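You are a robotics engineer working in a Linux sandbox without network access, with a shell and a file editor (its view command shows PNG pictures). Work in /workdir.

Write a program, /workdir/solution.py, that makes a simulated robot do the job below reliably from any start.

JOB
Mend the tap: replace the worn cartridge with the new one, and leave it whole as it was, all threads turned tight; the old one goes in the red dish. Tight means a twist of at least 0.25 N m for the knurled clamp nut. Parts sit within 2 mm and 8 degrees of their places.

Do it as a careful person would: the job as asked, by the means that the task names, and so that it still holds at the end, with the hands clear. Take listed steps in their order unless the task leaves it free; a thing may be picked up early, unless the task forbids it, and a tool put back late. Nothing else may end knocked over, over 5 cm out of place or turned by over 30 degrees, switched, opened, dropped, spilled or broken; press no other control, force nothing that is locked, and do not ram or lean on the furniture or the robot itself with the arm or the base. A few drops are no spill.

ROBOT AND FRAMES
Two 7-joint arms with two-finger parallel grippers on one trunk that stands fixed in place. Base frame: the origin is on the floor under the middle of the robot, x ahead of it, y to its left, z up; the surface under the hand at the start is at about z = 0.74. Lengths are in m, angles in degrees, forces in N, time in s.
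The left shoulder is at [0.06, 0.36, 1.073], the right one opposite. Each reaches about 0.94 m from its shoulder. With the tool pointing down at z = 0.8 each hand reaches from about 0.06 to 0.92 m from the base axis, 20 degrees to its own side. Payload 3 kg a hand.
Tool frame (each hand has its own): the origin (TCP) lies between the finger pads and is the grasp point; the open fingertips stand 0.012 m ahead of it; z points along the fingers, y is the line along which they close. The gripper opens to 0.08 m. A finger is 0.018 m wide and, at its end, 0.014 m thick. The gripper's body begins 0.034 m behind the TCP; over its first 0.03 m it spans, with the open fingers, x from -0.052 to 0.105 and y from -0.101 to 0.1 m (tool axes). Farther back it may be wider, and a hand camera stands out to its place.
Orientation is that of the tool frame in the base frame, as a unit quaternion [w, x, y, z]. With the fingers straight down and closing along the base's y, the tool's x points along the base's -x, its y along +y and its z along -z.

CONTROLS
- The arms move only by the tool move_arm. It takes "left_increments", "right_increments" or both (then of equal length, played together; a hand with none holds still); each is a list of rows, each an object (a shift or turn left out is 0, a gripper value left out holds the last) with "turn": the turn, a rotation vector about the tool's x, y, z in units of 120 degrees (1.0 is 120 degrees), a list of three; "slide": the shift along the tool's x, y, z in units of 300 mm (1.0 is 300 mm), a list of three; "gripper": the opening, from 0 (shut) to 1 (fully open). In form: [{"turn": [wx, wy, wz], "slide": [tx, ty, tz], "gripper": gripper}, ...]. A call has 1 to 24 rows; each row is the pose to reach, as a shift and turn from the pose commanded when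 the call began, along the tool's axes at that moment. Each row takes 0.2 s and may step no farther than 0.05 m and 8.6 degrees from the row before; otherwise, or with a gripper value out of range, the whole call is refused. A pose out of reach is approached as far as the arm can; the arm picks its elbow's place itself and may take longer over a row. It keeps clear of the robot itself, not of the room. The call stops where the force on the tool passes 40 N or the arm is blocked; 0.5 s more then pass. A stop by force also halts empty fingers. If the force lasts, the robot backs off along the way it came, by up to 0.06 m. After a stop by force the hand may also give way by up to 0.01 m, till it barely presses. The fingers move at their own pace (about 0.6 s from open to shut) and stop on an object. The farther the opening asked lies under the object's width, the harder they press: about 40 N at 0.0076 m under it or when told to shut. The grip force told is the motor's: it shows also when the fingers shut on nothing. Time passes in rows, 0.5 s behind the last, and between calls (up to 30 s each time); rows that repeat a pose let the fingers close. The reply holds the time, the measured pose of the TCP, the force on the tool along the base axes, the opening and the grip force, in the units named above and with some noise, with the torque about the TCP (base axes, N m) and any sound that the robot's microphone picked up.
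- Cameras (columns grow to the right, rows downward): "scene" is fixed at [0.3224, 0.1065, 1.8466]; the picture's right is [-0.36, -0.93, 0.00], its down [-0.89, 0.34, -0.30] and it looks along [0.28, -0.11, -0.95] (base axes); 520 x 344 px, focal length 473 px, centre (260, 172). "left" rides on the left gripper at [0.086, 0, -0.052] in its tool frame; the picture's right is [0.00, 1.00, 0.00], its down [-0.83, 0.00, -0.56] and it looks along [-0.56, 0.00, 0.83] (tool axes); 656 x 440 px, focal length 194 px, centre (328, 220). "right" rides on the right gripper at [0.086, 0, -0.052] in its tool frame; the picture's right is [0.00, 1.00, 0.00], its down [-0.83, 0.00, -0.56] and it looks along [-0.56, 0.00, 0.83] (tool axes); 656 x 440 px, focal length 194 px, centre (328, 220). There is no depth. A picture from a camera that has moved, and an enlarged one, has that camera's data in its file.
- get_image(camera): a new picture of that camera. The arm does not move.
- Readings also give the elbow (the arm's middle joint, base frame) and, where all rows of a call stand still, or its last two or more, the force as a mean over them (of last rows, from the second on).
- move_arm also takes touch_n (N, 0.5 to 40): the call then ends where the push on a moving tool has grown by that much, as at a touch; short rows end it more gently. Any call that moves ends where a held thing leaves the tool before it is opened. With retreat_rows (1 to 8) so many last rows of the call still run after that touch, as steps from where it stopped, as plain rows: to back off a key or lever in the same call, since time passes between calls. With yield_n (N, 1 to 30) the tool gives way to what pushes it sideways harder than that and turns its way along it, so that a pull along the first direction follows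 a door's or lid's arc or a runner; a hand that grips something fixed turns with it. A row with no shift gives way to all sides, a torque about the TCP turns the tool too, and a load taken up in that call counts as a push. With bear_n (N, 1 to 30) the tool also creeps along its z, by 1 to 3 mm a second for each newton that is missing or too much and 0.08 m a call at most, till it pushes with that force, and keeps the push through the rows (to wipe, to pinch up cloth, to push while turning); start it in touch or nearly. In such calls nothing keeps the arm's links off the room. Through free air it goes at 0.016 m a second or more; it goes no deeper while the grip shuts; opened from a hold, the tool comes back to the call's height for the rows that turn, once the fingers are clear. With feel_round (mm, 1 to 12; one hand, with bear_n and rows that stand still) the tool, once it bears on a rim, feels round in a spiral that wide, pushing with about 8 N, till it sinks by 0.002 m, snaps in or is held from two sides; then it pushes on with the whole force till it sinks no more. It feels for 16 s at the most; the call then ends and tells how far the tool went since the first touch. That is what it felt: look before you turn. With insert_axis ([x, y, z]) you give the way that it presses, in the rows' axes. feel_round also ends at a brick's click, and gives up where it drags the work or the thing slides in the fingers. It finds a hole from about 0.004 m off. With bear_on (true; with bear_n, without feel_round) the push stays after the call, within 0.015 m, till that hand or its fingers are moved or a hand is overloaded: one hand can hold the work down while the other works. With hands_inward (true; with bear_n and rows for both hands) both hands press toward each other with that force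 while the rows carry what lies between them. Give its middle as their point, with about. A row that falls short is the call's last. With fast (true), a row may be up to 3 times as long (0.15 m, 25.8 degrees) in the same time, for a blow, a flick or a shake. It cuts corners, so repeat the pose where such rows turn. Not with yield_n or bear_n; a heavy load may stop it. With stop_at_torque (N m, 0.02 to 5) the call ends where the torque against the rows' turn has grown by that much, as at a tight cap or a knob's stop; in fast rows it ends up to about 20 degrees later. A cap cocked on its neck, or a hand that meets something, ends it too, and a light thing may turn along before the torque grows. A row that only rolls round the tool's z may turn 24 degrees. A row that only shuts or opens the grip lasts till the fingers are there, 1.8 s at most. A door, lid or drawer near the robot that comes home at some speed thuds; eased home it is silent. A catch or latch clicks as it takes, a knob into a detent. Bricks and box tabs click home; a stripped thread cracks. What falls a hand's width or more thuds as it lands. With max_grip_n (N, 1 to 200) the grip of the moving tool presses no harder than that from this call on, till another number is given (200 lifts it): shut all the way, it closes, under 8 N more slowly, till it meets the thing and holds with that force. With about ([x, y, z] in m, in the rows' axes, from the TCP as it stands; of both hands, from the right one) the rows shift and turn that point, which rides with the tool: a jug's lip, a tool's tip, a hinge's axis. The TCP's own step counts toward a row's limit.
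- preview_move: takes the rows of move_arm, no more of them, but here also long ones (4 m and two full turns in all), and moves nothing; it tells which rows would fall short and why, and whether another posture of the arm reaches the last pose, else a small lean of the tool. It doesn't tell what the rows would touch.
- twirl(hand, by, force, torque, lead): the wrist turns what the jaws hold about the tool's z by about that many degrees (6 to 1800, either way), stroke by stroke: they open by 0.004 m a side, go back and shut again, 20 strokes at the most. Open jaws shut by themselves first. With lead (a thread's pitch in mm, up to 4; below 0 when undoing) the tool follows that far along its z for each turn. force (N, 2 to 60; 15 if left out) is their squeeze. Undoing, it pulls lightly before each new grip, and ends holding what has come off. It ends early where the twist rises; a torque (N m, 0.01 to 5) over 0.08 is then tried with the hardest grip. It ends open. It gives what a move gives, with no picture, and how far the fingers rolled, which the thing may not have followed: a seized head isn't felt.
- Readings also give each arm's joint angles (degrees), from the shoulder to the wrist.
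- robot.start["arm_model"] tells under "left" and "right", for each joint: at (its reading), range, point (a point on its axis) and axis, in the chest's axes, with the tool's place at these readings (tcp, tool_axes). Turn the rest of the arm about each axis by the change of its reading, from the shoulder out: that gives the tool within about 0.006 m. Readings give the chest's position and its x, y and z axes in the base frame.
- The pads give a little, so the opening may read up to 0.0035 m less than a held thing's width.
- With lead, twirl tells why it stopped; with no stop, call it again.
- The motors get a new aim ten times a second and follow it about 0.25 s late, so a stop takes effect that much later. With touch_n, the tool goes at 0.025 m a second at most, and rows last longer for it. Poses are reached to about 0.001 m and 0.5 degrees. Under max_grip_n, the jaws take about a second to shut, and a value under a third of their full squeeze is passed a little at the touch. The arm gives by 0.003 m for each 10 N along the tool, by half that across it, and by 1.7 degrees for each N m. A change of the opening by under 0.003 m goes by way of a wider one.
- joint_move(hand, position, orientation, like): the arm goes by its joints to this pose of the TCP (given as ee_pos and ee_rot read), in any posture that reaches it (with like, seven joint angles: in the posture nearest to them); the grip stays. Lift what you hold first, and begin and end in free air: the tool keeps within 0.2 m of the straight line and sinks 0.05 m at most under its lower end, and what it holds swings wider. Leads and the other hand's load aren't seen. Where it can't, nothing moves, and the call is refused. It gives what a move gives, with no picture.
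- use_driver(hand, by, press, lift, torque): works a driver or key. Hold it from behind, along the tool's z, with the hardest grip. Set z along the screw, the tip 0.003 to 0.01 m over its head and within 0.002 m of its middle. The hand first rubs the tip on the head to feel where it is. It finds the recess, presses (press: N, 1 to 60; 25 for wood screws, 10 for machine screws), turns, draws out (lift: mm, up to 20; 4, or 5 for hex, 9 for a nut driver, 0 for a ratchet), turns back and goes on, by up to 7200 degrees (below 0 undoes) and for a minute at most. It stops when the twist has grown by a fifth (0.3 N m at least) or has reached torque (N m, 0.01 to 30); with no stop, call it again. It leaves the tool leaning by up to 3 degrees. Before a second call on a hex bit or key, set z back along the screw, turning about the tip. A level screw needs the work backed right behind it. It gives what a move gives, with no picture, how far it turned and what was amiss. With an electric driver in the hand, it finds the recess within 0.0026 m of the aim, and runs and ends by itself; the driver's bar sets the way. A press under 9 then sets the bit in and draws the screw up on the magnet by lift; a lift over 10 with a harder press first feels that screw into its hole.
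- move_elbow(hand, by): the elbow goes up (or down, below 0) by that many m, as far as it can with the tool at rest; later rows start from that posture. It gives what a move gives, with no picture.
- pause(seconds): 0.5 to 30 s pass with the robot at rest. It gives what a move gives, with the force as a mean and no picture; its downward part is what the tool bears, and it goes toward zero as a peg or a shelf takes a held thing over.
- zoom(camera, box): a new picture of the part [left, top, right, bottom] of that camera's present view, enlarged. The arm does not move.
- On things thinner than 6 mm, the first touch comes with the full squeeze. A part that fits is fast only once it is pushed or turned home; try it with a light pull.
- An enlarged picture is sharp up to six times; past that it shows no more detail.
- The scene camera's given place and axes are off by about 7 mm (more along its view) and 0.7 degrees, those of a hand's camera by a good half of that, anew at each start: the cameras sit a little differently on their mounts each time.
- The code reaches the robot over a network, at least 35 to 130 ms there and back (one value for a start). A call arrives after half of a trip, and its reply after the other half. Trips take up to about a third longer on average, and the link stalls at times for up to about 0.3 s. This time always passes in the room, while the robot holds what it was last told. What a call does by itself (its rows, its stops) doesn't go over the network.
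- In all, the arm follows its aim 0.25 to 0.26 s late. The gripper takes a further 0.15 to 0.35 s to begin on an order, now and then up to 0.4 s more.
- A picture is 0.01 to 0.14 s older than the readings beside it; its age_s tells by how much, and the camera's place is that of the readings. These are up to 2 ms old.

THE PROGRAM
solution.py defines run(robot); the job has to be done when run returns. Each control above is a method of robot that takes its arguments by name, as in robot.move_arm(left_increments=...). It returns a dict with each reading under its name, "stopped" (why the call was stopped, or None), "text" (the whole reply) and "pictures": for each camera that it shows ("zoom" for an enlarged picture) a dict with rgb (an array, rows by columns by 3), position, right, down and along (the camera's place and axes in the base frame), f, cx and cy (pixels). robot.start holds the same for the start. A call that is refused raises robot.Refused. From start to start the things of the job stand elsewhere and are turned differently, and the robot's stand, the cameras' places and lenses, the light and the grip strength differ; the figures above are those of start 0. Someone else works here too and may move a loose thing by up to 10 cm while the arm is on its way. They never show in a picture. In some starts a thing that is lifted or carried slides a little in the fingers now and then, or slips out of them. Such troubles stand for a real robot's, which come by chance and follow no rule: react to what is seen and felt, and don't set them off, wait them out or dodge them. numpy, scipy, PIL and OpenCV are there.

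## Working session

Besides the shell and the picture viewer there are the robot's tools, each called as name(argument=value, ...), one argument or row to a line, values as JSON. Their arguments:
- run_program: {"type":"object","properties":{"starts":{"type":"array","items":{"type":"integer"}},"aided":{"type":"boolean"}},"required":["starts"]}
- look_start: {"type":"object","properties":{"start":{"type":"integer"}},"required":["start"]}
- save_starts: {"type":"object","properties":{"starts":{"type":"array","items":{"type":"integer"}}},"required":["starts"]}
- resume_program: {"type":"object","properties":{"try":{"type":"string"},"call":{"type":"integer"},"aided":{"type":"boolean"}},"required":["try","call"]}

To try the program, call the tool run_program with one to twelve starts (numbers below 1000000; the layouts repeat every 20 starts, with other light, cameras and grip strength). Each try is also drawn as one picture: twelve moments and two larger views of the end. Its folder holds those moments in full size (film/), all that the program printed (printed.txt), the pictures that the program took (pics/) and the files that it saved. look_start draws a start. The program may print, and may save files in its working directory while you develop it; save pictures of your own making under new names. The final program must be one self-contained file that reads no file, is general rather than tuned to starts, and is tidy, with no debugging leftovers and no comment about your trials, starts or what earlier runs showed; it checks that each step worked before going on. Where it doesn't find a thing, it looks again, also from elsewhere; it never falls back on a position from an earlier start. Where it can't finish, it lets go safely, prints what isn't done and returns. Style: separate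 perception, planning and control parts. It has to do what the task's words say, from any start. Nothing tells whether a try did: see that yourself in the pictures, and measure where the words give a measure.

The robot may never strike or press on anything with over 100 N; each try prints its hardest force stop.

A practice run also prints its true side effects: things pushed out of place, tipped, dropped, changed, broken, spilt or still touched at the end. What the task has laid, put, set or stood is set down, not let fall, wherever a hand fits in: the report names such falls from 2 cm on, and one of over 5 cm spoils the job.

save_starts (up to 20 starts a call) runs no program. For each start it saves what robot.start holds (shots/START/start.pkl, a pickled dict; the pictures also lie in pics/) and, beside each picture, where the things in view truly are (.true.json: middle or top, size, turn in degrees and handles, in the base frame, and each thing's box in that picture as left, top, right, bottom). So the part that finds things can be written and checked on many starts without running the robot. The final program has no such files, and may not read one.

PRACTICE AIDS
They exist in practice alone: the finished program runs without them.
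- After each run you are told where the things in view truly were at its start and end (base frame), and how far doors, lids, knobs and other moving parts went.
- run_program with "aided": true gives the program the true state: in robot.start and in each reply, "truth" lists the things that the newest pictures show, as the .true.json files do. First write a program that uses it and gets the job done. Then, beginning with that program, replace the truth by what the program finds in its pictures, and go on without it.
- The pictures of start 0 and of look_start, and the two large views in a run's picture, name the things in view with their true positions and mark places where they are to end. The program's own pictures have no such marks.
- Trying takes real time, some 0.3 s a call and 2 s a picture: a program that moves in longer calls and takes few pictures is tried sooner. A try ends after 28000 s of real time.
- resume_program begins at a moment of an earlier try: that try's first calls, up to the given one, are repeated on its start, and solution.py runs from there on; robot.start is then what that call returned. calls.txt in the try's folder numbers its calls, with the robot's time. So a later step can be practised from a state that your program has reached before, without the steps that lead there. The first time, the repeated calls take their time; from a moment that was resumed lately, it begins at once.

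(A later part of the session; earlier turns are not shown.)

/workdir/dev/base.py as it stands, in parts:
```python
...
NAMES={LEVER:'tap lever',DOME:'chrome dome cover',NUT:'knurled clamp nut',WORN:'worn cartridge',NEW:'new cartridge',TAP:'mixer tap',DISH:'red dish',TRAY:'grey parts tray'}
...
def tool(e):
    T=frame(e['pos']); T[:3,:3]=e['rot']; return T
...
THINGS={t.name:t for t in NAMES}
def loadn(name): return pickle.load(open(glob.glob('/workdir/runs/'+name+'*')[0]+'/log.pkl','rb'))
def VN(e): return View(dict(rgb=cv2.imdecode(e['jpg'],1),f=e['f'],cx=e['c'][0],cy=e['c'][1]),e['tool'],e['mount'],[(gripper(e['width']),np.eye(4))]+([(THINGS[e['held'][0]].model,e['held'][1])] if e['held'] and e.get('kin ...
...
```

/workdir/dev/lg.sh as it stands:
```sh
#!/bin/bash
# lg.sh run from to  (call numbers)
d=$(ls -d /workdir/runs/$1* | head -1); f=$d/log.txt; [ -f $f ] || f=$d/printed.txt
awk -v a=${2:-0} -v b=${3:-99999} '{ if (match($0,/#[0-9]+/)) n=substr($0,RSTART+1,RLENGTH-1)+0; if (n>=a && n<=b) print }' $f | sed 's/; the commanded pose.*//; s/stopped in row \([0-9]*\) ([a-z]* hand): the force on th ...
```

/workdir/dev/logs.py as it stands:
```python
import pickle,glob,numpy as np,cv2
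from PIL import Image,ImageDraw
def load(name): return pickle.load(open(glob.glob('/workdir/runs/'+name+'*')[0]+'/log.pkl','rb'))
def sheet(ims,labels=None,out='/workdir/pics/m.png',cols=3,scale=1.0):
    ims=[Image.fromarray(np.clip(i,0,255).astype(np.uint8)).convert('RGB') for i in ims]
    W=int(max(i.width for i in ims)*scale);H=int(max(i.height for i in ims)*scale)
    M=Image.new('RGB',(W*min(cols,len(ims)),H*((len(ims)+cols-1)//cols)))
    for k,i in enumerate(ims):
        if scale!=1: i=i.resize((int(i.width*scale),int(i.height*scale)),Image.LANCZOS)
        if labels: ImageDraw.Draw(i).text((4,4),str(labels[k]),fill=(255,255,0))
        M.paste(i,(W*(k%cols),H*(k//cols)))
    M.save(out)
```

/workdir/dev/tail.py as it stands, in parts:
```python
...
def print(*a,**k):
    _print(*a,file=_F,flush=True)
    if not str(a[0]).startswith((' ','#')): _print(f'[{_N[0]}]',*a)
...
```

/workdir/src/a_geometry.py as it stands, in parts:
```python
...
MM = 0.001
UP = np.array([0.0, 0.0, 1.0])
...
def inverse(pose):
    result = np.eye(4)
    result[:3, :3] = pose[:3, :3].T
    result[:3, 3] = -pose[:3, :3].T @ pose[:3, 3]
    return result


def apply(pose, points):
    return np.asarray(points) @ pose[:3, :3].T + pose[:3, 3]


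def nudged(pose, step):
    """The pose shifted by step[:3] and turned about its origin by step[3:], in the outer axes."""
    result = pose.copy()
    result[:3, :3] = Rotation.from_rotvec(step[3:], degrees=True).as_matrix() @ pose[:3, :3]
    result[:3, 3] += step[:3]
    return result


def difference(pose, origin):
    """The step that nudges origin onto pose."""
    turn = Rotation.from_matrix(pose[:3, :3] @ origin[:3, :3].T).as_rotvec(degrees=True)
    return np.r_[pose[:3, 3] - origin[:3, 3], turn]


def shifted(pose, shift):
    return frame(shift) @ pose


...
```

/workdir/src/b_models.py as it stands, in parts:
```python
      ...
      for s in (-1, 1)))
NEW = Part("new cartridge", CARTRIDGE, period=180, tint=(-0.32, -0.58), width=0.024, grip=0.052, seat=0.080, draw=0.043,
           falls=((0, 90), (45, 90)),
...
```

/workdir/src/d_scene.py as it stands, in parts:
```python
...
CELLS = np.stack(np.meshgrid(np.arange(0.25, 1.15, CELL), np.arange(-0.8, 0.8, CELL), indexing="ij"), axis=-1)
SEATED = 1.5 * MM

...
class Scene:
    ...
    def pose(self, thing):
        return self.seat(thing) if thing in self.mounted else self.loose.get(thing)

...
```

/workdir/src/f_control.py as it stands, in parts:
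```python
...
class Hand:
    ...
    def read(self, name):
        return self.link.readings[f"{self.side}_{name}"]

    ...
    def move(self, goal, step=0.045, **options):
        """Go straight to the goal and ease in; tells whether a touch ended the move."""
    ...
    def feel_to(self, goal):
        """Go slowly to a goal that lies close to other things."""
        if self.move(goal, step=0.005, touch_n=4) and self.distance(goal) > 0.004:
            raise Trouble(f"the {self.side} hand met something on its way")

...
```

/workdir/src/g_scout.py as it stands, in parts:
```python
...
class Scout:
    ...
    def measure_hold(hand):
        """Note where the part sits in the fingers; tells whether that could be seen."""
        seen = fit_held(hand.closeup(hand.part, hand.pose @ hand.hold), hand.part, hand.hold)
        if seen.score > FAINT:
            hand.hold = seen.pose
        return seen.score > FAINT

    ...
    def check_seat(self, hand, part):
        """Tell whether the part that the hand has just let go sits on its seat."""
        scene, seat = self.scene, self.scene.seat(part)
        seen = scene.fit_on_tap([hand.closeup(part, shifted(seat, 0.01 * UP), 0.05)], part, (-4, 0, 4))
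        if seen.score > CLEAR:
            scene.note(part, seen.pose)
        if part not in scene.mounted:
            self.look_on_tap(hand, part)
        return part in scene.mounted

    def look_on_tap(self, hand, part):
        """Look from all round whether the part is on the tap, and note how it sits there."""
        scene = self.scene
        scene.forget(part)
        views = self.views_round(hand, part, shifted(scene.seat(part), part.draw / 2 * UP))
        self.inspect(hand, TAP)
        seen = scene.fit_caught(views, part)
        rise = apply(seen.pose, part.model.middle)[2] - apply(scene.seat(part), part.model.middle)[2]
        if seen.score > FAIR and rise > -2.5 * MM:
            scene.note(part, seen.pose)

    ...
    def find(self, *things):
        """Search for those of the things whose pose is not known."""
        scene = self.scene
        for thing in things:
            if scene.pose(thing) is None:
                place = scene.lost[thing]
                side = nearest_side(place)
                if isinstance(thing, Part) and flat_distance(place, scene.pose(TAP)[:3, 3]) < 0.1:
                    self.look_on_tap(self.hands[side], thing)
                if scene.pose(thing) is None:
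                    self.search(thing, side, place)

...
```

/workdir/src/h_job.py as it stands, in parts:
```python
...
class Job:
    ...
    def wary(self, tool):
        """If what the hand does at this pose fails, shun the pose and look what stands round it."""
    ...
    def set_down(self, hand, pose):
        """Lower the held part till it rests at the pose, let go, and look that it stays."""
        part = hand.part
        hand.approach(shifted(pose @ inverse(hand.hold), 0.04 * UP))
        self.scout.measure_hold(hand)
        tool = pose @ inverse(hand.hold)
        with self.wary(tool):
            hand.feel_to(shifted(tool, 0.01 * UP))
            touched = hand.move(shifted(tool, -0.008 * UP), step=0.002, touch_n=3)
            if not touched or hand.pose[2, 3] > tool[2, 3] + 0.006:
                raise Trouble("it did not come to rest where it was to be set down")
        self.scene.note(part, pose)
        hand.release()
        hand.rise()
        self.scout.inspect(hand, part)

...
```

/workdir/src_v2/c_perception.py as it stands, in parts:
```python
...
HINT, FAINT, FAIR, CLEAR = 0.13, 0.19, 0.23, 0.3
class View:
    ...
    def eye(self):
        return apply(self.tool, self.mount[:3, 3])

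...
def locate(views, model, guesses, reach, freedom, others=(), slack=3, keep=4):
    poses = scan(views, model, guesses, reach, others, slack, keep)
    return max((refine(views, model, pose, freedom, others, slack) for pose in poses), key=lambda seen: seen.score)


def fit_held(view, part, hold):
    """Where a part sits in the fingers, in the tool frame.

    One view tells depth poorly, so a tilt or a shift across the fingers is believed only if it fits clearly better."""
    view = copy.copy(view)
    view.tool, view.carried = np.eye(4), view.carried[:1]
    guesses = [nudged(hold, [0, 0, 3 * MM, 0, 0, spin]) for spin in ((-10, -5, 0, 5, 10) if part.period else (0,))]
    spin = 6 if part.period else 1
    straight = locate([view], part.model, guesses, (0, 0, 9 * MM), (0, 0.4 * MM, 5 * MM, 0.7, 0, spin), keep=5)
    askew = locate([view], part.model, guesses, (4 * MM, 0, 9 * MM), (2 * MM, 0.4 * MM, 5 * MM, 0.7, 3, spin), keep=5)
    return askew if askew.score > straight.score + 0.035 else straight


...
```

```bash
cd /workdir; cat dev/base.py; cat dev/show.py; cat dev/t28.py; dev/lg.sh 039_start47 60 125; ls runs | tail -20
```

```text
import os; os.environ["OPENBLAS_NUM_THREADS"]="1"
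import sys,time,json; sys.path.insert(0,'/workdir/dev')
from logs import *
np.set_printoptions(precision=3,suppress=True,linewidth=170)
for _f in sorted(glob.glob('/workdir/src/*.py')): exec(compile(open(_f).read(),_f,'exec'))
RUNS=['024_start1','024_start2']+[f'026_start{i}' for i in range(3,9)]
def draw(view,items,k=1):
    im=cv2.resize(view.rgb,None,fx=k,fy=k,interpolation=cv2.INTER_CUBIC).clip(0,255).astype(np.uint8)
    for it in items:
        o=Outline(view,*it)
        for p in o.pixels: 
            q=((p+0.5)*k-0.5).round().astype(int); im[q[1]:q[1]+1+(k>0.9),q[0]:q[0]+1+(k>0.9)]=(0,255,0)
    return im
NAMES={LEVER:'tap lever',DOME:'chrome dome cover',NUT:'knurled clamp nut',WORN:'worn cartridge',NEW:'new cartridge',TAP:'mixer tap',DISH:'red dish',TRAY:'grey parts tray'}
SHORT=dict(lever=LEVER,dome=DOME,nut=NUT,old=WORN,new=NEW)
def true_pose(T,n):
    t=T[NAMES[n]]; p=np.array(t['centre']); p[2]=t['foot_top_z'][0]
    if n is LEVER: p-=0.0345*heading(t['yaw'])
    if n is TAP: p-=0.0275*heading(t['yaw'])
    return frame(p,t['yaw'])
CAL=pickle.load(open('/workdir/dev/cal.pkl','rb'))
def tool(e):
    T=frame(e['pos']); T[:3,:3]=e['rot']; return T
def V(e,C=np.eye(4)): return View(e['pic'],tool(e),MOUNT@C,[(gripper(e['width']),np.eye(4))])
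def start_views(s):
    d=pickle.load(open(f'/workdir/shots/{s}/start.pkl','rb')); T={}
    for f in glob.glob(f'/workdir/shots/{s}/pics/*.true.json'):
        j=json.load(open(f)); j=j if isinstance(j,list) else j.get('things',j)
        for t in j: T[t['name']]=t
    out=[]
    for h in('left','right'):
        w,x,y,z=d[h+'_ee_rot']; P=frame(d[h+'_ee_pos']); P[:3,:3]=Rotation.from_quat([x,y,z,w]).as_matrix()
        out.append(View(d['pictures'][h],P,MOUNT,[(gripper(d[h+'_gripper_width']),np.eye(4))]))
    return out,T
THINGS={t.name:t for t in NAMES}
def loadn(name): return pickle.load(open(glob.glob('/workdir/runs/'+name+'*')[0]+'/log.pkl','rb'))
def VN(e): return View(dict(rgb=cv2.imdecode(e['jpg'],1),f=e['f'],cx=e['c'][0],cy=e['c'][1]),e['tool'],e['mount'],[(gripper(e['width']),np.eye(4))]+([(THINGS[e['held'][0]].model,e['held'][1])] if e['held'] and e.get('kind')!='fit_held' else []))
def scene_of(e,D=None):
    S=Scene(); S.loose={THINGS[k]:v for k,v in e['loose'].items()}; S.mounted=[THINGS[k] for k in e['mounted']]; S.height=e['height']
    if D: S.top,S.bare,S.clutter=D['top'],D['bare'],D['clutter']
    return S
from base import *
# show.py run call call ... [-raw]
D=loadn(sys.argv[1]); ims=[];lab=[]; raw='-raw' in sys.argv
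calls=[]
for a in sys.argv[2:]:
    if a[0]=='-': continue
    calls+=range(int(a.split('-')[0]),int(a.split('-')[-1])+1)
for e in D['log']:
    if e['call'] in calls:
        v=VN(e); S=scene_of(e)
        ims.append(draw(v,[(THINGS[e['thing']].model,e['pose'],S.others(THINGS[e['thing']]) if e['kind']!='fit_held' else [])]) if 'kind' in e and not raw else v.rgb); lab.append(f"{e['call']} {e.get('kind','')} {e.get('thing','')} {e.get('score',0):.2f}")
n=len(ims); sheet(ims,lab,cols=2 if n<=4 else 3 if n<=9 else 4,scale=1 if n<=6 else .85 if n<=9 else .7)
from base import *
for r in sys.argv[2:]:
    D=loadn(r); L=[e for e in D['log'] if e.get('kind')=='fit_again' and sys.argv[1] in e['thing']]
    for e in L:
        S=scene_of(e); th=THINGS[e['thing']]; t0=time.time(); s=S.fit_again([VN(e)],th)
        print(r,e['call'],round(e['score'],2),'->',round(s.score,2),((apply(s.pose,th.model.middle)-e['truth'][NAMES[th]]['centre'])*1000).round(1),round(time.time()-t0,1))
 #60 fit_held1 lever s=0.37 p=[0.6818 0.106 0.7791] yaw=-60.2 tilt=1.7 change [-4.2 -0.1 0.7] [ 0.2 -1.6 0. ] hold [-4.2 -0.1 18.3] err [ 1.5 -2. -1. ] tyaw -60.0
 #61 t=115 l play ['touch_n'] p=[0.6783, 0.1141, 0.7681] F=[-0.5, -0.6, -0.8] Tz=-0.03 w=0.0418 g=22.9 
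 #62 t=117 l play ['touch_n'] p=[0.6784, 0.1142, 0.7578] F=[0.1, 0.0, -0.4] Tz=0.0 w=0.0418 g=22.0 TOUCH7
 #63 t=118 l set_fingers [] p=[0.6784, 0.1143, 0.7578] F=[-1.5, 0.4, 0.1] Tz=-0.01 w=0.0718 g=0.0 
 #65 fit_again1 lever s=0.43 p=[0.6785 0.1143 0.7399] yaw=-60.4 err [ 0.2 0.7 -1.1] tyaw -60.0
#65 t=121 pick ['dome cover'] []
 #67 fit_again1 tap s=0.47 p=[0.5618 0.012 0.7399] yaw=-62.3 err [-0.6 1.1 0.4] tyaw -62.0
 #69 t=130 l play ['touch_n'] p=[0.5615, 0.0114, 0.8616] F=[1.3, -0.2, 0.4] Tz=0.02 w=0.0798 g=0.0 
 #70 t=131 l set_fingers [] p=[0.5615, 0.0115, 0.8615] F=[-0.2, -0.2, -0.9] Tz=0.04 w=0.0553 g=24.3 
 #71 t=135 l play ['touch_n'] p=[0.5622, 0.012, 0.9114] F=[-0.6, 0.1, 0.3] Tz=-0.01 w=0.0523 g=26.0 
#72 t=136 park [] ['left']
 #75 fit_held1 dome cover s=0.16 p=[0.4987 0.1908 0.7679] yaw=-20.0 tilt=2.6 change [ 1.3 -0.2 11.9] [ 0.2 -2.8 -0.1] hold [ 1.8 -0.2 26.6] err [-2.8 1.2 5.9] tyaw -20.0
 #76 t=144 l play ['touch_n'] p=[0.5009, 0.1894, 0.7713] F=[0.0, -0.3, -0.7] Tz=0.03 w=0.0523 g=25.7 TOUCH7
 #79 fit_again1 tray s=0.41 p=[0.6594 0.3127 0.7399] yaw=87.3 err [ 0.4 0.7 -0.4] tyaw -93.0
 #81 fit_again1 new cartridge s=0.41 p=[0.5136 0.3618 0.7399] yaw=53.4 err [-0.4 -0.2 -0.9] tyaw -127.0
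 #83 fit_again1 lever s=0.42 p=[0.6786 0.114 0.7399] yaw=-59.9 err [ 0.7 0.6 -1.1] tyaw -60.0
 #85 fit_again1 tap s=0.46 p=[0.5614 0.0116 0.7399] yaw=-62.2 err [-1. 0.7 0.4] tyaw -62.0
Trying to take the dome cover off: the left hand met something on its way.
#85 t=158 park [] ['left']
 #88 fit_held1 dome cover s=0.13 p=[0.4997 0.193 0.7696] yaw=-60.0 tilt=0.5 change [ 3.1 -0.2 10. ] [-0.3 0.1 -0. ] hold [ 3.6 -0.3 24.8] err [-1.4 3.9 6.6] tyaw -60.0
 #89 t=167 l play ['touch_n'] p=[0.5011, 0.1901, 0.771] F=[0.7, 0.0, 0.1] Tz=0.02 w=0.0523 g=25.3 TOUCH7
 #92 fit_again1 tray s=0.42 p=[0.6593 0.3127 0.7399] yaw=87.3 err [ 0.3 0.7 -0.4] tyaw -93.0
 #94 fit_again1 new cartridge s=0.40 p=[0.5136 0.3618 0.7399] yaw=53.5 err [-0.4 -0.2 -0.9] tyaw -127.0
 #96 fit_again1 lever s=0.43 p=[0.6785 0.1141 0.7399] yaw=-60.4 err [ 0.4 0.5 -1.1] tyaw -60.0
 #98 fit_again1 tap s=0.46 p=[0.5619 0.0115 0.7399] yaw=-62.3 err [-0.5 0.6 0.4] tyaw -62.0
Trying to take the dome cover off: the left hand met something on its way.
#98 t=180 park [] ['left']
 #101 fit_held1 dome cover s=0.12 p=[0.5014 0.1927 0.7693] yaw=-100.2 tilt=0.3 change [ 2.5 0. 10.8] [-0.2 0.4 -0. ] hold [ 3.1 -0. 25.5] err [1.4 2.6 6.2] tyaw -100.0
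 #102 t=189 l play ['touch_n'] p=[0.5002, 0.1899, 0.7711] F=[0.0, 0.2, -0.1] Tz=-0.02 w=0.0523 g=25.5 TOUCH8
 #104 t=195 l play [] p=[0.6581, 0.3137, 0.9654] F=[-0.4, -0.2, -0.1] Tz=0.01 w=0.0464 g=0.0 thud stopped in row 13 (left hand): the held thing left the tool
 #105 t=196 l set_fingers [] p=[0.658, 0.3137, 0.9655] F=[0.2, -0.3, -0.4] Tz=0.0 w=0.0799 g=0.0 
 #107 fit_again1 new cartridge s=0.42 p=[0.5135 0.3616 0.7399] yaw=53.6 err [-0.5 -0.4 -0.9] tyaw -127.0
 #109 fit_again1 lever s=0.43 p=[0.6784 0.1138 0.7399] yaw=-60.0 err [ 0.4 0.3 -1.1] tyaw -60.0
 #111 fit_again1 tap s=0.48 p=[0.5619 0.012 0.7399] yaw=-62.2 err [-0.5 1.1 0.4] tyaw -62.0
Trying to take the dome cover off: the left hand met something on its way.
#111 t=205 pick ['dome cover'] []
 #114 fit_around1 dome cover s=0.42 p=[0.6774 0.3147 0.7439] yaw=0.6 err [-0.6 0.7 0.8] tyaw -34.0
 #121 t=225 l joint_move ['hand', 'position', 'orientation', 'like'] p=[0.7059, 0.24, 1.0296] F=[-0.9, 0.5, -0.6] Tz=0.02 w=0.0799 g=0.0 [10.8, 21.0, -0.3, 96.1, 0.2, 63.1, -148.8]
 #122 fit_around3 dome cover s=0.35 p=[0.678 0.3146 0.7439] yaw=2.4 err [-0. 0.6 0.8] tyaw -34.0
 #122 fit_askew3 dome cover s=0.35 p=[0.678 0.3146 0.7439] yaw=2.4 err [-0. 0.6 0.8] tyaw -34.0
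 #124 t=235 l joint_move ['hand', 'position', 'orientation', 'like'] p=[0.6778, 0.3137, 0.9654] F=[0.9, 0.2, -0.1] Tz=0.0 w=0.0799 g=0.0 [4.2, 18.7, 0.1, 109.7, -0.3, 51.7, -38.4]
 #125 fit_again1 dome cover s=0.44 p=[0.6782 0.3144 0.7439] yaw=2.6 err [0.2 0.4 0.8] tyaw -34.0
036_start21
036_start33
037_start10
037_start12
037_start7
038_start10
038_start12
038_start7
039_start40
039_start41
039_start42
039_start43
039_start44
039_start45
039_start46
039_start47
039_start48
039_start49
039_start50
039_start51
```

```bash
cd /workdir; cat > dev/t30.py <<'EOF'
from base import *
def fit_held2(view, part, hold, c=7, r=13):
    view = copy.copy(view)
    view.tool, view.carried = np.eye(4), view.carried[:1]
    guesses = [nudged(hold, [0, 0, z * MM, 0, 0, spin]) for z in (0,12) for spin in ((-10, -5, 0, 5, 10) if part.period else (0,))]
    spin = 6 if part.period else 1
    straight = locate([view], part.model, guesses, (0, 0, 7 * MM), (0, 0.4 * MM, 5 * MM, 0.7, 0, spin), keep=6)
    askew = locate([view], part.model, guesses, (4 * MM, 0, 7 * MM), (2 * MM, 0.4 * MM, 5 * MM, 0.7, 3, spin), keep=6)
    return askew if askew.score > straight.score + 0.035 else straight
for r in sys.argv[1:]:
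    D=loadn(r)
    for e in D['log']:
        if e.get('kind')=='fit_held':
            th=THINGS[e['thing']]; v=VN(e); t0=time.time(); s=fit_held2(v,th,e['held'][1])
            d=difference(s.pose,inverse(v.tool)@e['pose'])*[1e3,1e3,1e3,1,1,1]
            err=(apply(v.tool@s.pose,th.model.middle)-e['truth'][NAMES[th]]['centre'])*1000
            if np.abs(d).max()>0.8 or s.score<0.25: print(r,e['call'],th.name,round(e['score'],2),'->',round(s.score,2),d.round(1),'err',err.round(1),round(time.time()-t0,1))
EOF
cd dev; (python t30.py 039_start4{0,1,2,3,4,5} > /tmp/a.txt &  python t30.py 039_start4{6,7,8,9} 039_start5{0,1} > /tmp/b.txt; wait); cat /tmp/a.txt /tmp/b.txt; python show.py 039_start47 75 88 101 -raw
```

```text
039_start46 240 lever 0.35 -> 0.4 [ 1.4  0.1 -0.6 -0.   0.2 -0.2] err [-0.2  0.4  0.1] 0.5
039_start47 75 dome cover 0.16 -> 0.39 [-2.2  0.2  4.8 -0.3  3.2 -0.1] err [-0.3 -0.4  1.1] 0.3
039_start47 88 dome cover 0.13 -> 0.37 [-3.9  0.1  6.1  0.3  0.5 -0.1] err [-0.2  0.1  0.5] 0.3
039_start47 101 dome cover 0.12 -> 0.4 [-3.3 -0.2  5.2  0.3  0.2 -0.1] err [-0.2 -0.4  1.1] 0.3
039_start48 137 new cartridge 0.31 -> 0.32 [ 0.   0.  -0.  -0.  -0.   1.6] err [ 1.2 -0.3 -1.2] 0.4
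039_start49 204 lever 0.34 -> 0.37 [ 1.2  0.  -0.4  0.1  0.8 -0.3] err [-0.3 -0.4 -0.2] 0.5
```

View /workdir/pics/m.png

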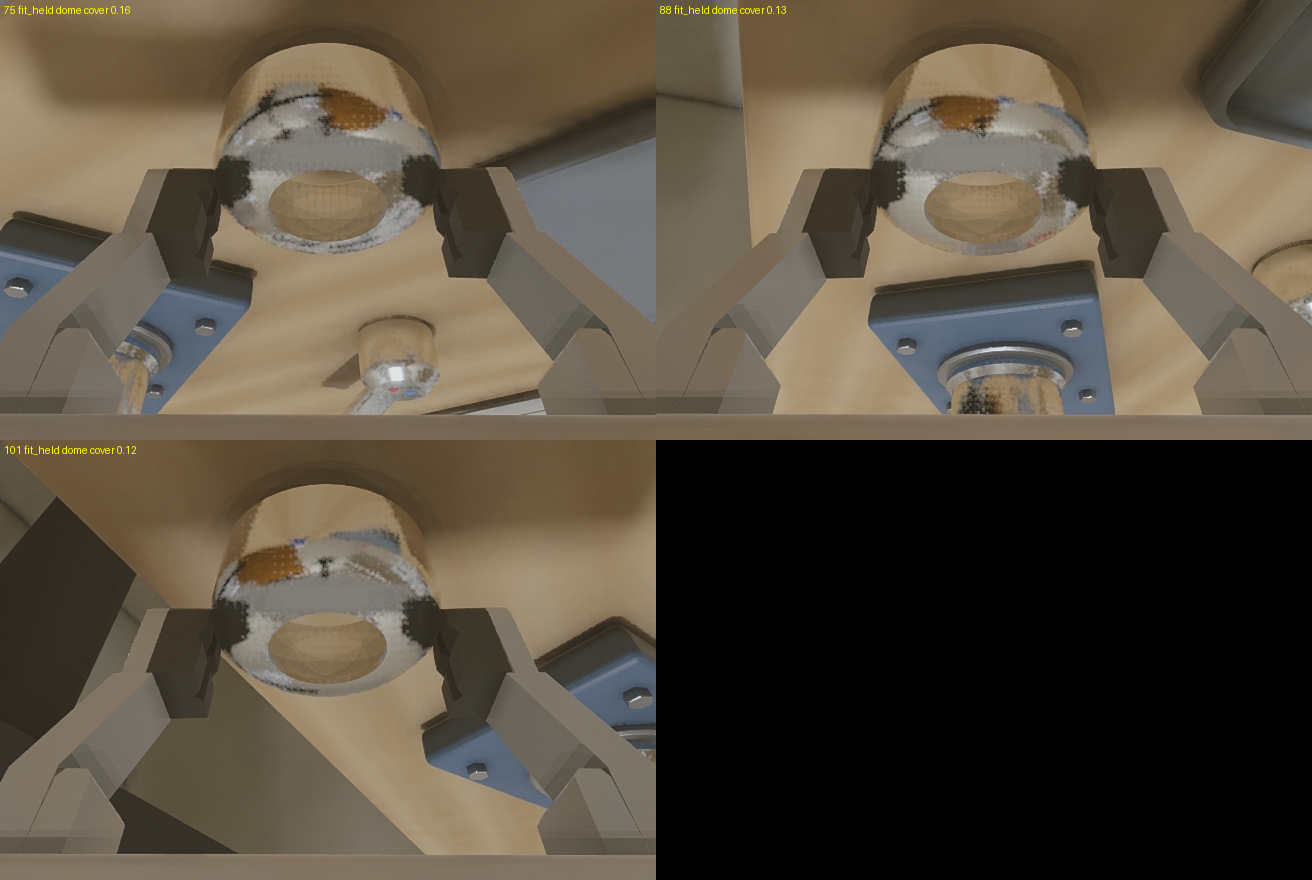

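```bash
cd /workdir; rm -rf src_v3; cp -r src src_v3; python - <<'EOF'
import re
def sub(f,a,b):
    s=open(f).read(); assert s.count(a)==1,(f,a,s.count(a)); open(f,'w').write(s.replace(a,b))
sub('src/b_models.py','grip=0.052','grip=0.054')
sub('src/c_perception.py','''    guesses = [nudged(hold, [0, 0, 3 * MM, 0, 0, spin]) for spin in ((-10, -5, 0, 5, 10) if part.period else (0,))]
    spin = 6 if part.period else 1
    straight = locate([view], part.model, guesses, (0, 0, 9 * MM), (0, 0.4 * MM, 5 * MM, 0.7, 0, spin), keep=5)
    askew = locate([view], part.model, guesses, (4 * MM, 0, 9 * MM), (2 * MM, 0.4 * MM, 5 * MM, 0.7, 3, spin), keep=5)
''','''    spins, play = ((-10, -5, 0, 5, 10), 6) if part.period else ((0,), 1)
    guesses = [nudged(hold, [0, 0, slide, 0, 0, spin]) for slide in (0, 0.012) for spin in spins]
    straight = locate([view], part.model, guesses, (0, 0, 7 * MM), (0, 0.4 * MM, 5 * MM, 0.7, 0, play), keep=6)
    askew = locate([view], part.model, guesses, (4 * MM, 0, 7 * MM), (2 * MM, 0.4 * MM, 5 * MM, 0.7, 3, play), keep=6)
''')
sub('src/h_job.py','''        self.scout.measure_hold(hand)
        tool = pose @ inverse(hand.hold)
        with self.wary(tool):
            hand.feel_to(shifted(tool, 0.01 * UP))
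            touched = hand.move(shifted(tool, -0.008 * UP), step=0.002, touch_n=3)
            if not touched or hand.pose[2, 3] > tool[2, 3] + 0.006:
''','''        leeway = 0.006 if self.scout.measure_hold(hand) else 0.022
        tool = pose @ inverse(hand.hold)
        with self.wary(tool):
            hand.feel_to(shifted(tool, (leeway + 0.004) * UP))
            touched = hand.move(shifted(tool, -0.008 * UP), step=0.002, touch_n=3)
            if not touched or hand.pose[2, 3] > tool[2, 3] + leeway:
''')
sub('src/d_scene.py','SEATED = 1.5 * MM','SEATED = 2 * MM')
sub('src/g_scout.py','''            self.look_on_tap(hand, part)
        return part in scene.mounted

    def look_on_tap(self, hand, part):
        """Look from all round whether the part is on the tap, and note how it sits there."""''','''            self.look_on_tap(hand, part, least=FAINT)
        return part in scene.mounted

    def look_on_tap(self, hand, part, least):
        """Look from all round whether the part is on the tap, with at least this score, and note how it sits there."""''')
sub('src/g_scout.py','if seen.score > FAIR and rise > -2.5 * MM:','if seen.score > least and rise > -2.5 * MM:')
sub('src/g_scout.py','self.look_on_tap(self.hands[side], thing)','self.look_on_tap(self.hands[side], thing, least=FAIR)')
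EOF
dev/build.sh dev/tail.py; awk 'length>120{print FILENAME": "FNR}' src/*.py
```

```text
1808 solution.py
```

run_program(
  starts=[52,53,54,55,56,57,58,59,47,45,50,60],
  aided=true,
)

```text
start 52: the program ran to its end; ended at 577 s after 211 calls; force stops 0; side effects: none; picture: runs/040_start52/film.png
truly, at the start (base frame, m): mixer tap middle [0.509, -0.031, 0.798], turned -66.0 degrees; new cartridge middle [0.559, 0.183, 0.78], turned 81.0 degrees; chrome dome cover middle [0.498, -0.006, 0.859], turned -66.0 degrees; tap lever middle [0.512, -0.037, 0.892], turned -66.0 degrees; mixer scrap top [0.575, -0.221, 0.744], turned -84.0 degrees; grey parts tray middle [0.519, 0.271, 0.746], turned -68.0 degrees; red dish middle [0.575, -0.221, 0.751], turned -84.0 degrees
truly, at the end (base frame, m): mixer tap middle [0.509, -0.031, 0.798], turned -66.0 degrees; new cartridge middle [0.498, -0.006, 0.856], turned 114.0 degrees; chrome dome cover middle [0.498, -0.006, 0.859], turned -61.0 degrees; tap lever middle [0.512, -0.037, 0.892], turned -66.0 degrees; worn cartridge middle [0.576, -0.22, 0.78], turned -100.0 degrees; mixer scrap top [0.575, -0.221, 0.744], turned -84.0 degrees
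[211] The tap is mended.

start 53: the program ran to its end; ended at 647 s after 253 calls; force stops 0; side effects: none; picture: runs/040_start53/film.png
truly, at the start (base frame, m): mixer tap middle [0.562, -0.126, 0.798], turned -131.0 degrees; new cartridge middle [0.554, 0.131, 0.78], turned 72.0 degrees; chrome dome cover middle [0.58, -0.105, 0.859], turned -131.0 degrees; tap lever middle [0.557, -0.131, 0.892], turned -131.0 degrees; mixer scrap top [0.519, -0.317, 0.744], turned -101.0 degrees; red dish middle [0.519, -0.317, 0.751], turned -101.0 degrees
truly, at the end (base frame, m): mixer tap middle [0.562, -0.126, 0.798], turned -131.0 degrees; new cartridge middle [0.58, -0.105, 0.856], turned 49.0 degrees; chrome dome cover middle [0.58, -0.106, 0.859], turned -125.0 degrees; knurled clamp nut middle [0.58, -0.105, 0.855], turned 5.0 degrees; tap lever middle [0.557, -0.131, 0.892], turned -131.0 degrees; worn cartridge middle [0.519, -0.318, 0.78], turned -119.0 degrees; mixer scrap top [0.519, -0.317, 0.744], turned -101.0 degrees
[154] Trying to fit the clamp nut: the clamp nut slipped out of the fingers.
[253] The tap is mended.

start 54: the program ran to its end; ended at 947 s after 361 calls; force stops 0; side effects: none; picture: runs/040_start54/film.png
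truly, at the start (base frame, m): mixer tap middle [0.684, 0.054, 0.798], turned -52.0 degrees; new cartridge middle [0.612, 0.51, 0.777], turned -75.0 degrees; chrome dome cover middle [0.667, 0.076, 0.859], turned -52.0 degrees; tap lever middle [0.688, 0.049, 0.892], turned -52.0 degrees; mixer scrap top [0.577, -0.181, 0.744], turned -65.0 degrees; grey parts tray middle [0.541, 0.327, 0.746], turned -87.0 degrees; red dish middle [0.577, -0.181, 0.751], turned -65.0 degrees
truly, at the end (base frame, m): mixer tap middle [0.684, 0.054, 0.798], turned -52.0 degrees; new cartridge middle [0.667, 0.076, 0.856], turned -51.0 degrees; chrome dome cover middle [0.667, 0.076, 0.859], turned -63.0 degrees; knurled clamp nut middle [0.667, 0.076, 0.855], turned -69.0 degrees; tap lever middle [0.688, 0.049, 0.892], turned -52.0 degrees; worn cartridge middle [0.577, -0.181, 0.78], turned -100.0 degrees; mixer scrap top [0.577, -0.181, 0.744], turned -65.0 degrees
[200] Trying to fit the lever: the lever slipped out of the fingers.
[361] The tap is mended.

start 55: the program ran to its end; ended at 656 s after 225 calls; force stops 0; side effects: none; picture: runs/040_start55/film.png
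truly, at the start (base frame, m): mixer tap middle [0.704, -0.073, 0.798], turned -116.0 degrees; new cartridge middle [0.756, 0.134, 0.777], turned 74.0 degrees; chrome dome cover middle [0.716, -0.049, 0.859], turned -116.0 degrees; tap lever middle [0.701, -0.079, 0.892], turned -116.0 degrees; mixer scrap top [0.561, -0.276, 0.744], turned -65.0 degrees; red dish middle [0.561, -0.276, 0.751], turned -65.0 degrees; grey parts tray middle [0.563, 0.189, 0.746], turned -88.0 degrees
truly, at the end (base frame, m): mixer tap middle [0.704, -0.073, 0.798], turned -116.0 degrees; new cartridge middle [0.716, -0.049, 0.856], turned 65.0 degrees; chrome dome cover middle [0.716, -0.048, 0.859], turned -82.0 degrees; tap lever middle [0.701, -0.079, 0.892], turned -116.0 degrees; worn cartridge middle [0.561, -0.275, 0.78], turned -99.0 degrees; mixer scrap top [0.561, -0.276, 0.744], turned -65.0 degrees
[225] The tap is mended.

start 56: the program ran to its end; ended at 730 s after 276 calls; force stops 0; side effects: none; picture: runs/040_start56/film.png
truly, at the start (base frame, m): mixer tap middle [0.543, -0.001, 0.798], turned -97.0 degrees; new cartridge middle [0.572, 0.305, 0.78], turned 144.0 degrees; chrome dome cover middle [0.547, 0.026, 0.859], turned -97.0 degrees; tap lever middle [0.542, -0.008, 0.892], turned -97.0 degrees; mixer scrap top [0.465, -0.188, 0.744], turned -81.0 degrees; grey parts tray middle [0.541, 0.327, 0.746], turned -106.0 degrees; paddle wheel middle [0.775, -0.345, 0.769], turned -100.0 degrees; red dish middle [0.465, -0.188, 0.751], turned -81.0 degrees
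truly, at the end (base frame, m): mixer tap middle [0.542, 0.0, 0.798], turned -98.0 degrees; chrome dome cover middle [0.546, 0.027, 0.859], turned -95.0 degrees; knurled clamp nut middle [0.546, 0.027, 0.855], turned -73.0 degrees; tap lever middle [0.541, -0.007, 0.892], turned -98.0 degrees; worn cartridge middle [0.465, -0.188, 0.78], turned -80.0 degrees; mixer scrap top [0.465, -0.188, 0.744], turned -81.0 degrees
truly, parts that move: baby oil bottle flip lid turns from 0 (shut) to 150 (open) degrees: -0 at the start, -0 to -0 on the way, -0 at the end
[192] Trying to fit the clamp nut: the clamp nut is not where it was.
[276] The tap is mended.

start 57: the program ran to its end; ended at 685 s after 258 calls; force stops 0; side effects: none; picture: runs/040_start57/film.png
truly, at the start (base frame, m): mixer tap middle [0.643, -0.102, 0.798], turned -87.0 degrees; new cartridge middle [0.67, 0.119, 0.78], turned 112.0 degrees; chrome dome cover middle [0.642, -0.074, 0.859], turned -87.0 degrees; tap lever middle [0.643, -0.108, 0.892], turned -87.0 degrees; mixer scrap top [0.632, -0.315, 0.744], turned -114.0 degrees; red dish middle [0.632, -0.315, 0.751], turned -114.0 degrees; grey parts tray middle [0.691, 0.182, 0.746], turned -106.0 degrees; tap leaflet middle [0.921, -0.022, 0.873], turned -91.0 degrees
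truly, at the end (base frame, m): mixer tap middle [0.643, -0.101, 0.798], turned -88.0 degrees; new cartridge middle [0.642, -0.074, 0.856], turned 92.0 degrees; chrome dome cover middle [0.642, -0.074, 0.859], turned -110.0 degrees; tap lever middle [0.643, -0.108, 0.892], turned -88.0 degrees; worn cartridge middle [0.64, -0.335, 0.78], turned -140.0 degrees; mixer scrap top [0.639, -0.336, 0.744], turned -113.0 degrees
[59] Trying to take the lever off: the lever slipped out of the fingers.
[258] The tap is mended.

start 58: the program ran to its end; ended at 777 s after 298 calls; force stops 0; side effects: none; picture: runs/040_start58/film.png
truly, at the start (base frame, m): mixer tap middle [0.597, -0.046, 0.798], turned -51.0 degrees; new cartridge middle [0.406, 0.255, 0.777], turned -109.0 degrees; chrome dome cover middle [0.58, -0.025, 0.859], turned -51.0 degrees; tap lever middle [0.601, -0.052, 0.892], turned -51.0 degrees; mixer scrap top [0.572, -0.255, 0.744], turned -119.0 degrees; red dish middle [0.572, -0.255, 0.751], turned -119.0 degrees; tap leaflet middle [0.832, 0.04, 0.873], turned -95.0 degrees
truly, at the end (base frame, m): mixer tap middle [0.597, -0.046, 0.798], turned -51.0 degrees; new cartridge middle [0.579, -0.024, 0.856], turned -51.0 degrees; chrome dome cover middle [0.579, -0.025, 0.859], turned -39.0 degrees; tap lever middle [0.601, -0.051, 0.89], turned -51.0 degrees; worn cartridge middle [0.572, -0.255, 0.78], turned -120.0 degrees; mixer scrap top [0.572, -0.255, 0.744], turned -119.0 degrees
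[177] Trying to fit the dome cover: the dome cover is not where it was.
[266] Trying to fit the lever: it does not go onto its seat.
[298] The tap is mended.

start 59: the program ran to its end; ended at 609 s after 224 calls; force stops 0; side effects: none; picture: runs/040_start59/film.png
truly, at the start (base frame, m): mixer tap middle [0.469, -0.007, 0.798], turned -53.0 degrees; new cartridge middle [0.413, 0.273, 0.777], turned -81.0 degrees; chrome dome cover middle [0.453, 0.015, 0.859], turned -53.0 degrees; tap lever middle [0.473, -0.012, 0.892], turned -53.0 degrees; mixer scrap top [0.523, -0.235, 0.744], turned -66.0 degrees; red dish middle [0.523, -0.235, 0.751], turned -66.0 degrees; paddle wheel middle [0.775, -0.395, 0.769], turned -100.0 degrees
truly, at the end (base frame, m): mixer tap middle [0.469, -0.007, 0.798], turned -53.0 degrees; new cartridge middle [0.452, 0.015, 0.856], turned -54.0 degrees; chrome dome cover middle [0.452, 0.016, 0.859], turned -53.0 degrees; tap lever middle [0.473, -0.012, 0.892], turned -54.0 degrees; worn cartridge middle [0.523, -0.236, 0.78], turned -100.0 degrees; mixer scrap top [0.523, -0.235, 0.744], turned -66.0 degrees
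[224] The tap is mended.

start 47: the program ran to its end; ended at 1278 s after 445 calls; force stops 0; side effects: none; picture: runs/040_start47/film.png
truly, at the start (base frame, m): mixer tap middle [0.575, -0.013, 0.798], turned -62.0 degrees; new cartridge middle [0.514, 0.362, 0.777], turned -127.0 degrees; chrome dome cover middle [0.562, 0.012, 0.859], turned -62.0 degrees; tap lever middle [0.578, -0.019, 0.892], turned -62.0 degrees; mixer scrap top [0.674, -0.252, 0.744], turned -60.0 degrees; red dish middle [0.674, -0.252, 0.751], turned -60.0 degrees; grey parts tray middle [0.659, 0.312, 0.746], turned -93.0 degrees; paddle wheel middle [0.875, -0.395, 0.769], turned -100.0 degrees; tap leaflet middle [0.907, -0.007, 0.873], turned -90.0 degrees
truly, at the end (base frame, m): mixer tap middle [0.574, -0.012, 0.798], turned -61.0 degrees; new cartridge middle [0.56, 0.012, 0.856], turned -61.0 degrees; chrome dome cover middle [0.561, 0.012, 0.859], turned -64.0 degrees; tap lever middle [0.796, 0.106, 0.753], turned -84.0 degrees; worn cartridge middle [0.674, -0.252, 0.78], turned -120.0 degrees; mixer scrap top [0.674, -0.252, 0.744], turned -60.0 degrees
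[90] Trying to take the clamp nut off: the clamp nut slipped out of the fingers.
[119] Trying to take the clamp nut off: the clamp nut slipped out of the fingers.
[238] Trying to fit the lever: the lever slipped out of the fingers.
[275] Trying to fit the lever: the left hand met something on its way.
[308] Trying to fit the lever: the left hand met something on its way.
[342] Trying to fit the lever: the left hand met something on its way.
[376] Trying to fit the lever: the left hand met something on its way.
[410] Trying to fit the lever: the left hand met something on its way.
[444] Trying to fit the lever: the left hand met something on its way.
[445] Not done: fit the lever; see that the worn cartridge is still in the dish; clear the hands.

start 45: the program ran to its end; ended at 746 s after 280 calls; force stops 0; side effects: none; picture: runs/040_start45/film.png
truly, at the start (base frame, m): mixer tap middle [0.464, -0.035, 0.798], turned -42.0 degrees; new cartridge middle [0.47, 0.428, 0.777], turned -142.0 degrees; chrome dome cover middle [0.443, -0.017, 0.859], turned -42.0 degrees; tap lever middle [0.469, -0.04, 0.892], turned -42.0 degrees; mixer scrap top [0.484, -0.217, 0.744], turned -94.0 degrees; red dish middle [0.484, -0.217, 0.751], turned -94.0 degrees; tap leaflet middle [0.799, -0.006, 0.873], turned -85.0 degrees; grey parts tray middle [0.502, 0.237, 0.746], turned -65.0 degrees
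truly, at the end (base frame, m): mixer tap middle [0.463, -0.035, 0.798], turned -42.0 degrees; new cartridge middle [0.443, -0.017, 0.856], turned 138.0 degrees; chrome dome cover middle [0.443, -0.017, 0.859], turned 39.0 degrees; tap lever middle [0.468, -0.04, 0.892], turned -42.0 degrees; worn cartridge middle [0.484, -0.217, 0.78], turned -120.0 degrees; mixer scrap top [0.484, -0.217, 0.744], turned -94.0 degrees
[94] Trying to take the dome cover off: the dome cover slipped out of the fingers.
[220] Trying to fit the dome cover: the dome cover is not where it was.
[280] The tap is mended.

start 50: the program ran to its end; ended at 645 s after 233 calls; force stops 0; side effects: none; picture: runs/040_start50/film.png
truly, at the start (base frame, m): mixer tap middle [0.705, -0.114, 0.798], turned -113.0 degrees; new cartridge middle [0.656, 0.114, 0.78], turned -119.0 degrees; chrome dome cover middle [0.716, -0.089, 0.859], turned -113.0 degrees; tap lever middle [0.702, -0.12, 0.892], turned -113.0 degrees; mixer scrap top [0.618, -0.316, 0.744], turned -109.0 degrees; grey parts tray middle [0.648, 0.194, 0.746], turned -119.0 degrees; red dish middle [0.618, -0.316, 0.751], turned -109.0 degrees
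truly, at the end (base frame, m): mixer tap middle [0.704, -0.114, 0.798], turned -113.0 degrees; new cartridge middle [0.715, -0.089, 0.856], turned -113.0 degrees; chrome dome cover middle [0.715, -0.088, 0.859], turned -56.0 degrees; tap lever middle [0.702, -0.12, 0.892], turned -113.0 degrees; worn cartridge middle [0.617, -0.316, 0.78], turned -140.0 degrees; mixer scrap top [0.618, -0.316, 0.744], turned -109.0 degrees
[169] Trying to fit the dome cover: the dome cover is not where it was.
[233] The tap is mended.

start 60: the program ran to its end; ended at 629 s after 225 calls; force stops 0; side effects: none; picture: runs/040_start60/film.png
truly, at the start (base frame, m): mixer tap middle [0.615, -0.073, 0.798], turned -109.0 degrees; new cartridge middle [0.51, 0.344, 0.777], turned -99.0 degrees; chrome dome cover middle [0.624, -0.047, 0.859], turned -109.0 degrees; tap lever middle [0.613, -0.08, 0.892], turned -109.0 degrees; mixer scrap top [0.663, -0.288, 0.744], turned -88.0 degrees; red dish middle [0.663, -0.288, 0.751], turned -88.0 degrees
truly, at the end (base frame, m): mixer tap middle [0.615, -0.073, 0.798], turned -109.0 degrees; new cartridge middle [0.624, -0.047, 0.856], turned -109.0 degrees; chrome dome cover middle [0.624, -0.048, 0.859], turned -97.0 degrees; tap lever middle [0.613, -0.08, 0.892], turned -108.0 degrees; worn cartridge middle [0.664, -0.289, 0.78], turned -120.0 degrees; mixer scrap top [0.663, -0.288, 0.744], turned -88.0 degrees
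[225] The tap is mended.
```

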